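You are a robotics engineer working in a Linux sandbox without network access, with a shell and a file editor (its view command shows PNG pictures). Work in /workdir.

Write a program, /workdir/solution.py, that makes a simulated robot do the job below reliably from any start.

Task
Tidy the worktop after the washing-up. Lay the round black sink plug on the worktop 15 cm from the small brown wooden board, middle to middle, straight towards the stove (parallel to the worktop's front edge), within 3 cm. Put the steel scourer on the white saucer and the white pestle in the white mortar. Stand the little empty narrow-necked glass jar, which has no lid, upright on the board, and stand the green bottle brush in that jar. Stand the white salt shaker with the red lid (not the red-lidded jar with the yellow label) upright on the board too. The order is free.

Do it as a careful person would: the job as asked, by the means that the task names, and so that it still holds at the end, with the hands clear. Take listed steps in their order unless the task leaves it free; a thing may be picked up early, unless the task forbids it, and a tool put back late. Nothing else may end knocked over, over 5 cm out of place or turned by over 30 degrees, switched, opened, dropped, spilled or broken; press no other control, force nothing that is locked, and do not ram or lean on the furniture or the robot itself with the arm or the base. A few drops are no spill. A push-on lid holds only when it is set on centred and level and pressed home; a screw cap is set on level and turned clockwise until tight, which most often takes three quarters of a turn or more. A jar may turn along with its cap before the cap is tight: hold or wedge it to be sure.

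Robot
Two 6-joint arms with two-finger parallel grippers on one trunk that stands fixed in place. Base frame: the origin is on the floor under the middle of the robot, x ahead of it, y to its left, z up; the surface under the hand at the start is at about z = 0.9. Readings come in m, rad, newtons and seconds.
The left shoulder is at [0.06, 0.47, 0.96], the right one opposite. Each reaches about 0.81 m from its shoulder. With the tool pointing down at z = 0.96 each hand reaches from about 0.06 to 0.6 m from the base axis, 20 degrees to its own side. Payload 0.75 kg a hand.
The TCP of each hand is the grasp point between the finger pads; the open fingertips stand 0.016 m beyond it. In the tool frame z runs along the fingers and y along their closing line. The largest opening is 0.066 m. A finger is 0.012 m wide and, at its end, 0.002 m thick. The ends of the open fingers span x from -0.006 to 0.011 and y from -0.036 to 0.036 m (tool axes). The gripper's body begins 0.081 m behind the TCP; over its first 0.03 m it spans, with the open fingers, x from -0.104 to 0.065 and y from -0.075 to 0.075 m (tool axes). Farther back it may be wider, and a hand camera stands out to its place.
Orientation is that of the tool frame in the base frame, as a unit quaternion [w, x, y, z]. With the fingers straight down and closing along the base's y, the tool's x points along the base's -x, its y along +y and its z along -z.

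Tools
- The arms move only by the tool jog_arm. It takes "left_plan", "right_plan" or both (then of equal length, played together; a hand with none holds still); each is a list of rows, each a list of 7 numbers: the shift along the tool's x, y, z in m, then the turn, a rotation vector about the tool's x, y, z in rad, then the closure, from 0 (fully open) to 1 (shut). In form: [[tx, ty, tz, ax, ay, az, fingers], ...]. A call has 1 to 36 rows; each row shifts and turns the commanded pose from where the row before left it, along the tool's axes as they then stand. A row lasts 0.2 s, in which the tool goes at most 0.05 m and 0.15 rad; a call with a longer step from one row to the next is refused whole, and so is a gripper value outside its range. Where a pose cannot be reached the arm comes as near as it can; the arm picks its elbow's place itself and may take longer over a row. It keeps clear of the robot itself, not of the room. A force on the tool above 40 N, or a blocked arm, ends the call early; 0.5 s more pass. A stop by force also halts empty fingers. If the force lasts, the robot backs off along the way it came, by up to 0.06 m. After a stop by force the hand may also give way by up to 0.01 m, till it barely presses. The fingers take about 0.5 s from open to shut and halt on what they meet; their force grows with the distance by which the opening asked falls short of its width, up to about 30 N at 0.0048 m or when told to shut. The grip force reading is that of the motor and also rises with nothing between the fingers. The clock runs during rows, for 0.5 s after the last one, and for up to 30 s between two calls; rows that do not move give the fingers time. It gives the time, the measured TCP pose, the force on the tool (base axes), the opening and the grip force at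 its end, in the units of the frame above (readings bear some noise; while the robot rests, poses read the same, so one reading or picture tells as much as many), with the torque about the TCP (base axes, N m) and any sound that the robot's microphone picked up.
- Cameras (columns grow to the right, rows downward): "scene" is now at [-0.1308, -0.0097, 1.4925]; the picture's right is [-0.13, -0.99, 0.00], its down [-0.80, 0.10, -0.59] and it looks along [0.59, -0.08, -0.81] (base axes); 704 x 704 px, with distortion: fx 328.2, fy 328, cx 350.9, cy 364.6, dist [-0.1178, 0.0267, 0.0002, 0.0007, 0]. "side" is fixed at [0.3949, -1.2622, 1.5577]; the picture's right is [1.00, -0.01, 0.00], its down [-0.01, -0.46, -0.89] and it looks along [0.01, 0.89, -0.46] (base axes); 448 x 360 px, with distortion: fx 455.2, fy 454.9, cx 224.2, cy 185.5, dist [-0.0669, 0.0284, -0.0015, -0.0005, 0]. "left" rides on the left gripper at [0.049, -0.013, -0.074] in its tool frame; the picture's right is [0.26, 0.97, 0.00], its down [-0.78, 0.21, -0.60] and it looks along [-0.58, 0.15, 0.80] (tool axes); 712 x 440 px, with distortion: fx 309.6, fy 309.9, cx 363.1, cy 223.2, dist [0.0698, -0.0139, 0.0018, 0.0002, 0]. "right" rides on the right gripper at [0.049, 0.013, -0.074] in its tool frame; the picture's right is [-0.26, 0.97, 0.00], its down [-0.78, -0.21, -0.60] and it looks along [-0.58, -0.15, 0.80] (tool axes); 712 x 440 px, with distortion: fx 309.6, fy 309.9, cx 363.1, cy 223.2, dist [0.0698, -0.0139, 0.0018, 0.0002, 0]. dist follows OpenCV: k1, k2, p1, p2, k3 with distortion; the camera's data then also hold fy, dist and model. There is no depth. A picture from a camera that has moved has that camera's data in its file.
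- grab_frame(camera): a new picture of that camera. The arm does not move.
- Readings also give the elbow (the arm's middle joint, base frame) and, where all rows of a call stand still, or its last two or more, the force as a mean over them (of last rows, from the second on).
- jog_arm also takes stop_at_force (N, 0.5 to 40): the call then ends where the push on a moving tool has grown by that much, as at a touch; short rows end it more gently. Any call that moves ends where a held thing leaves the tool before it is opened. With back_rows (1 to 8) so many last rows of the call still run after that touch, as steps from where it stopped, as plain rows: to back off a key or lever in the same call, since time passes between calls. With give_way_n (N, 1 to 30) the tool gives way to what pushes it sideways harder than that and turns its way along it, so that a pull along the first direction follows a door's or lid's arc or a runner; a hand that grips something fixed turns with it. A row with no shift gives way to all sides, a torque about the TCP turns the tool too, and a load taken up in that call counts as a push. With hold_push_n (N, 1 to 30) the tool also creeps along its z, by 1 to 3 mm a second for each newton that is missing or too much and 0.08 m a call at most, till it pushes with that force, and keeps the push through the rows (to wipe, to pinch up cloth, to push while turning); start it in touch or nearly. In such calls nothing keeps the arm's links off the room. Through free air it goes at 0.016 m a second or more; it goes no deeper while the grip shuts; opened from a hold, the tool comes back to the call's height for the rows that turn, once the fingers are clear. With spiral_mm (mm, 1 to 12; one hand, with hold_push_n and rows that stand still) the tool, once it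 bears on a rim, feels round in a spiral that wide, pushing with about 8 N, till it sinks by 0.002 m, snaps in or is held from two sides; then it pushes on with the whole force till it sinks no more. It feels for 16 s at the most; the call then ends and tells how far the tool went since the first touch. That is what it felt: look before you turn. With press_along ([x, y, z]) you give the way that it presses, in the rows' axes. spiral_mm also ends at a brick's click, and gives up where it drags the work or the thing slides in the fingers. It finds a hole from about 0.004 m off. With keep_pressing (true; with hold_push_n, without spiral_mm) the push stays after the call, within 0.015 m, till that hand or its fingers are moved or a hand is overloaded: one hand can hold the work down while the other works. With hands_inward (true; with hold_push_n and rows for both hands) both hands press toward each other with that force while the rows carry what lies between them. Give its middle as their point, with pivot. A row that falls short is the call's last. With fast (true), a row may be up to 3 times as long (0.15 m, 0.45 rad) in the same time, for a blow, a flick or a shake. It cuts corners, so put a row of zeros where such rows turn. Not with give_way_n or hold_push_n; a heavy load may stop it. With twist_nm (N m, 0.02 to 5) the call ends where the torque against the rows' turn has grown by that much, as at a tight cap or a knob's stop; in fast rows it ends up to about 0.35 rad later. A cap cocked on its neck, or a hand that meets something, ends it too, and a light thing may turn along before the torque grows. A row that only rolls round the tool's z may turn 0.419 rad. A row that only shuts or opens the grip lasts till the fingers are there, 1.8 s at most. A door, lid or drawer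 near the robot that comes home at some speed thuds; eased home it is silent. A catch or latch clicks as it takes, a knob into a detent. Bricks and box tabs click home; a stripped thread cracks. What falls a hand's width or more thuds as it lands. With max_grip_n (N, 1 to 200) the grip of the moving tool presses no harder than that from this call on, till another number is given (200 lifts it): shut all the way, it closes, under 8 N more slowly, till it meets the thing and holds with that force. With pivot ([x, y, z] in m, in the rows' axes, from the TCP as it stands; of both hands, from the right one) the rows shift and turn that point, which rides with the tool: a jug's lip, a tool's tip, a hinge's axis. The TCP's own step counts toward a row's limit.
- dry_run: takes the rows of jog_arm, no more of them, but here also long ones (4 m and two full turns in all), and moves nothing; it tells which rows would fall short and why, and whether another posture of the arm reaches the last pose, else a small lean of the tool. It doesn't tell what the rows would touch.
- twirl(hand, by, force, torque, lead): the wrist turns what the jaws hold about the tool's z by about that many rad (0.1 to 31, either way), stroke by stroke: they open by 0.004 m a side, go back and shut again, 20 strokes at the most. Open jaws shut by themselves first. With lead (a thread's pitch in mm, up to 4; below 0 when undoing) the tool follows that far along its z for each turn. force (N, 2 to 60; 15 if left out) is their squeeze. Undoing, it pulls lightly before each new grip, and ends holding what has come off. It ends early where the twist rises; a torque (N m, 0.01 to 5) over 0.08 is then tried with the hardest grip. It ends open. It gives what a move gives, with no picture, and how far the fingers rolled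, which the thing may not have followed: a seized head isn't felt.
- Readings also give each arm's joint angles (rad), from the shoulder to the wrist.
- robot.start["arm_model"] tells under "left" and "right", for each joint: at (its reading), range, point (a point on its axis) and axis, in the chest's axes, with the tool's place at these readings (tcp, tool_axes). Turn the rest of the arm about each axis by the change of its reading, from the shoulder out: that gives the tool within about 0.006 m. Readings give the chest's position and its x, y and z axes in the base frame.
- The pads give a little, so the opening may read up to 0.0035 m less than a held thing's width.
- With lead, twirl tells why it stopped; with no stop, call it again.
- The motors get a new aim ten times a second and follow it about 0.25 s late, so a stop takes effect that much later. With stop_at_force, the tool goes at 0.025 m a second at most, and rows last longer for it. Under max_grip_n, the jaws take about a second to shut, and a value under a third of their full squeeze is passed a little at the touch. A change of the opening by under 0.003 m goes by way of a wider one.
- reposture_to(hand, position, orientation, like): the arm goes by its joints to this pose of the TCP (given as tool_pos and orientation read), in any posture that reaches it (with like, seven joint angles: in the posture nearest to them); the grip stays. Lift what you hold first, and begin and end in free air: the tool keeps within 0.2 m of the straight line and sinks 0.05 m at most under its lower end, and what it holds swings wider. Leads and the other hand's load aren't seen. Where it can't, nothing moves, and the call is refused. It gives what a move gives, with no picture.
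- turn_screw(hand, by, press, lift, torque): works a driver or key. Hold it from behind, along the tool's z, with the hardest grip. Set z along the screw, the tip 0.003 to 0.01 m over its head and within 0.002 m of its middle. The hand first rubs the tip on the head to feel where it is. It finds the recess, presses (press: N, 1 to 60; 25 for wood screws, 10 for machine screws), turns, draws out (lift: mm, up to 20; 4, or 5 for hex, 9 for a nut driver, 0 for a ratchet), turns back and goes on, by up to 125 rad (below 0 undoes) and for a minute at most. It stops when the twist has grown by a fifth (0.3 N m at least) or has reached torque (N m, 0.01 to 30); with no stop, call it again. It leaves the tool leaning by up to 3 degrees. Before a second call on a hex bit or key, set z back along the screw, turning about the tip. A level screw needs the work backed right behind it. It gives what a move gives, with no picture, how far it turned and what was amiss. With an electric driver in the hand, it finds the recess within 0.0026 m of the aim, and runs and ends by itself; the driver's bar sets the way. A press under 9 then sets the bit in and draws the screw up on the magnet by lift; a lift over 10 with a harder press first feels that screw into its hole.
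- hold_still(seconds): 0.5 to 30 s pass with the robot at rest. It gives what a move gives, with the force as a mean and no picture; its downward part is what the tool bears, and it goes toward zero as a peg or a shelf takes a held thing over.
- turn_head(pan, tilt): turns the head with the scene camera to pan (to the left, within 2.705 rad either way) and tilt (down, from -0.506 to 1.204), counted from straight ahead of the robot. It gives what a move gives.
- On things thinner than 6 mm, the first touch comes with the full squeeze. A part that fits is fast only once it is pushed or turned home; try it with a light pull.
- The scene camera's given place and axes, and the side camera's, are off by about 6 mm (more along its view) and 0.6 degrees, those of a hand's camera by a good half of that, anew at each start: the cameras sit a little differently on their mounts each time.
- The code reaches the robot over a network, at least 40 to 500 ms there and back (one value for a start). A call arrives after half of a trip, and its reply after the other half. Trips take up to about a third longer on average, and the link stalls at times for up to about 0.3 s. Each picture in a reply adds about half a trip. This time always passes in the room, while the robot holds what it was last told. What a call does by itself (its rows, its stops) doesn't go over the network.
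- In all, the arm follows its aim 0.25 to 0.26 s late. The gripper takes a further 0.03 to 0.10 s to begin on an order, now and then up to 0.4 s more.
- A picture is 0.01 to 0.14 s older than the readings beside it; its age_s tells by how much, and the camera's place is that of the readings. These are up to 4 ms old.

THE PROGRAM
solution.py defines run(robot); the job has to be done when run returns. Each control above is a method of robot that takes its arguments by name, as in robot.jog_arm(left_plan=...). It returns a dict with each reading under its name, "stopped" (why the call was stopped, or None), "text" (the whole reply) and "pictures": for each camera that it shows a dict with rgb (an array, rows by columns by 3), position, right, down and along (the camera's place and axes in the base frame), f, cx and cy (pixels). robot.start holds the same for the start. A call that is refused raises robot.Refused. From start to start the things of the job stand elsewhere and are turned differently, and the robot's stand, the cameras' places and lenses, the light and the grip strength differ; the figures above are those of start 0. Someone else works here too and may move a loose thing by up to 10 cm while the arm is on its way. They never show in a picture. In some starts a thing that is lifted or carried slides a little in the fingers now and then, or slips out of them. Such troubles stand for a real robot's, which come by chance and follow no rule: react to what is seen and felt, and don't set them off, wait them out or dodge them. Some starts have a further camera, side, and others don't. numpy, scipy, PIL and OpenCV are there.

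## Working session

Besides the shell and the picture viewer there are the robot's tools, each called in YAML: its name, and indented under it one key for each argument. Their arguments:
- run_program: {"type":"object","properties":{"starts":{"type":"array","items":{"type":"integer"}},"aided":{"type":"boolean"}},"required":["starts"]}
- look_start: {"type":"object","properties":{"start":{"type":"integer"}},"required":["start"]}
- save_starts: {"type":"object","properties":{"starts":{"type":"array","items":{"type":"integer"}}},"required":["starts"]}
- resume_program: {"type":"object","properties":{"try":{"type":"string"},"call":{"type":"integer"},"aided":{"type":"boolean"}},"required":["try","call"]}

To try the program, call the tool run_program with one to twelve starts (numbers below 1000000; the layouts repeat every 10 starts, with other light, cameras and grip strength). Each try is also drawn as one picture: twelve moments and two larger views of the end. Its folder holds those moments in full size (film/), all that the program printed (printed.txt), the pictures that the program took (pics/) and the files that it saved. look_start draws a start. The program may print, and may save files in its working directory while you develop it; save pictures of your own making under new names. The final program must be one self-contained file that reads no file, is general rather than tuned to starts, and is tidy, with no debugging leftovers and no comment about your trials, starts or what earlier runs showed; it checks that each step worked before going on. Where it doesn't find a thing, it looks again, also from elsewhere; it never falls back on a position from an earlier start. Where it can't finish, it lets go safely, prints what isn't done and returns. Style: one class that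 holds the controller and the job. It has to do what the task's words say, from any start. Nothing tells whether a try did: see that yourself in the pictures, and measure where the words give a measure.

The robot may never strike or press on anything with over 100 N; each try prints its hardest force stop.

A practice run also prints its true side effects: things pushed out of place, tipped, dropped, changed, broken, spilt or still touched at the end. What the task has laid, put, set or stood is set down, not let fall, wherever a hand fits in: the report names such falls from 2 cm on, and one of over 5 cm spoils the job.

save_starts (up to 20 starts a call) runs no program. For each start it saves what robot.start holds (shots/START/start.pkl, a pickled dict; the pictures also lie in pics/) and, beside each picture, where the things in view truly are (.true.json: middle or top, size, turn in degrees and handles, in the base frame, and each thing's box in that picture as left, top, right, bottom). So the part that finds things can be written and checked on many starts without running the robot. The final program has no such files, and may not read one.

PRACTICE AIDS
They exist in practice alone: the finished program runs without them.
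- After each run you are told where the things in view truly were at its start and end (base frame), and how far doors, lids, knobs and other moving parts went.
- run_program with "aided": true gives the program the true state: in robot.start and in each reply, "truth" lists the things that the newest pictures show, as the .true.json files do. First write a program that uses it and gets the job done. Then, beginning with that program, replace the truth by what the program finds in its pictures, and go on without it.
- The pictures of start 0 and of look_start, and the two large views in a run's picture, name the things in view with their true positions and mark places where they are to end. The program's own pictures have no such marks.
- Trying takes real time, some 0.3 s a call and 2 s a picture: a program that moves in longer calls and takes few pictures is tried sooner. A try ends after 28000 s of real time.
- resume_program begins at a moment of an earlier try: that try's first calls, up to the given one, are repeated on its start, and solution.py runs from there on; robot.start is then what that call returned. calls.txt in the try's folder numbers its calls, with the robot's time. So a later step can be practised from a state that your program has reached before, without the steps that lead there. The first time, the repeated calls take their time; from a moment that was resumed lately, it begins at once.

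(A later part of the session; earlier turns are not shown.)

View /workdir/runs/038_start471581/film.png

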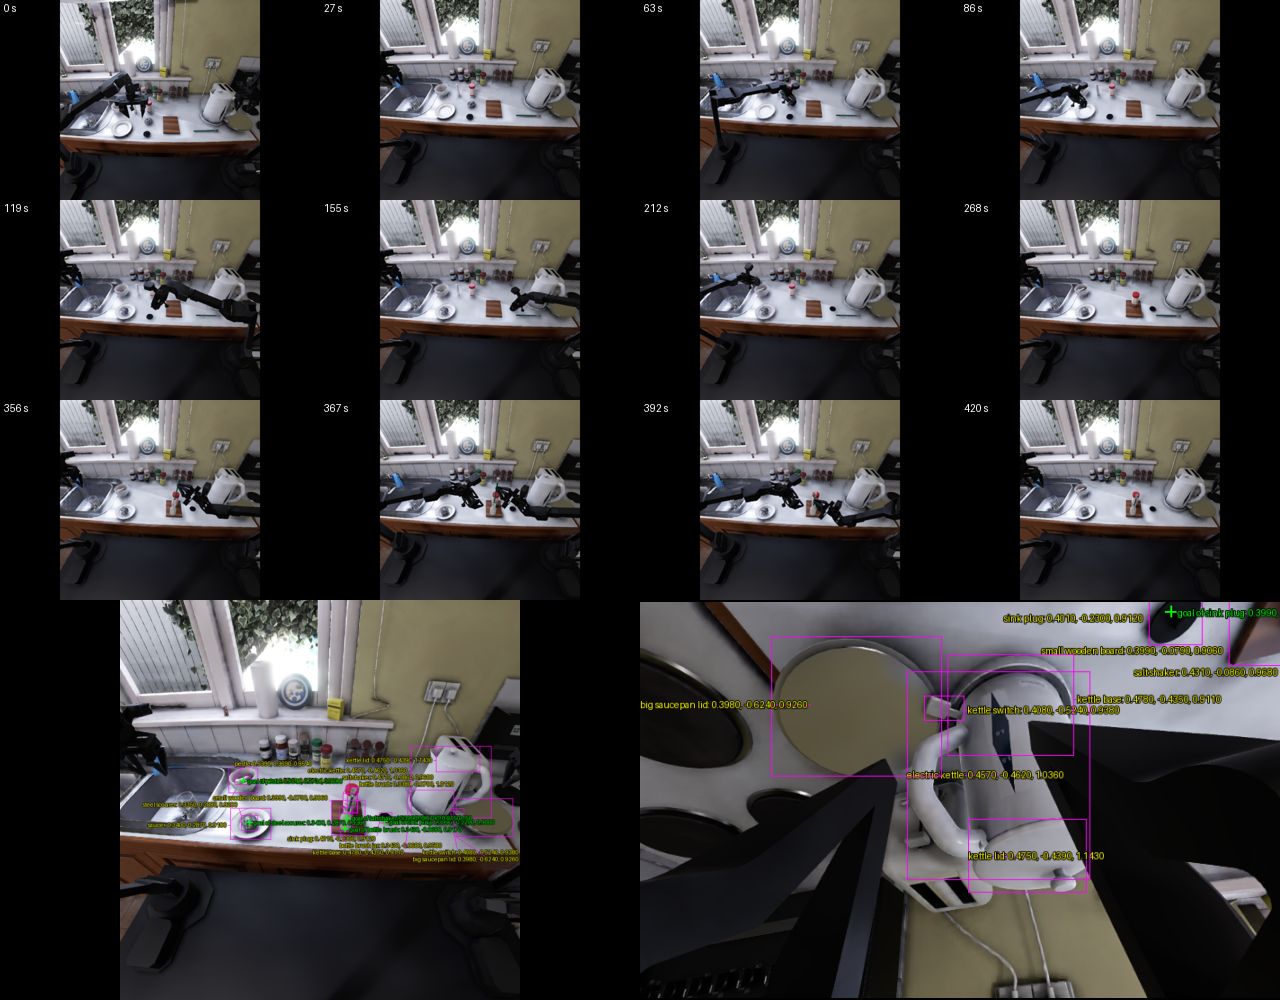

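```bash
cd /workdir && cmp solution.py runs/038_start971594/solution.py && cmp solution.py runs/037_start603/solution.py && echo same; cat runs/03[78]_start*/printed.txt | sort | uniq -c; grep -n "^import\|^from\|^class\|^def " solution.py; grep -n -i "trial\|start [0-9]\|open(\|truth" solution.py
```

```text
same
     18 The worktop is tidy.
2:from collections import Counter
3:from contextlib import contextmanager, suppress
4:from types import SimpleNamespace as Record
6:import cv2
7:import numpy as np
8:from scipy.spatial.transform import Rotation
11:class Tidier:
1556:def run(robot):
748:        """Improves a row of numbers by random trials that gather round the best; gives it with its score."""
755:            trials = np.vstack([row + draws @ shape, row, best])
756:            values = score(trials, level)
758:            best, row = trials[values.argmax()], weights @ trials[order]
843:        def rating(trials, blur):
844:            off_level = ((trials[:, 2] - level) / spread[2]) ** 2 if spread[2] else 0.0
845:            return self.rate(views, name, trials, blur) * (1 - 0.02 * off_level)
```

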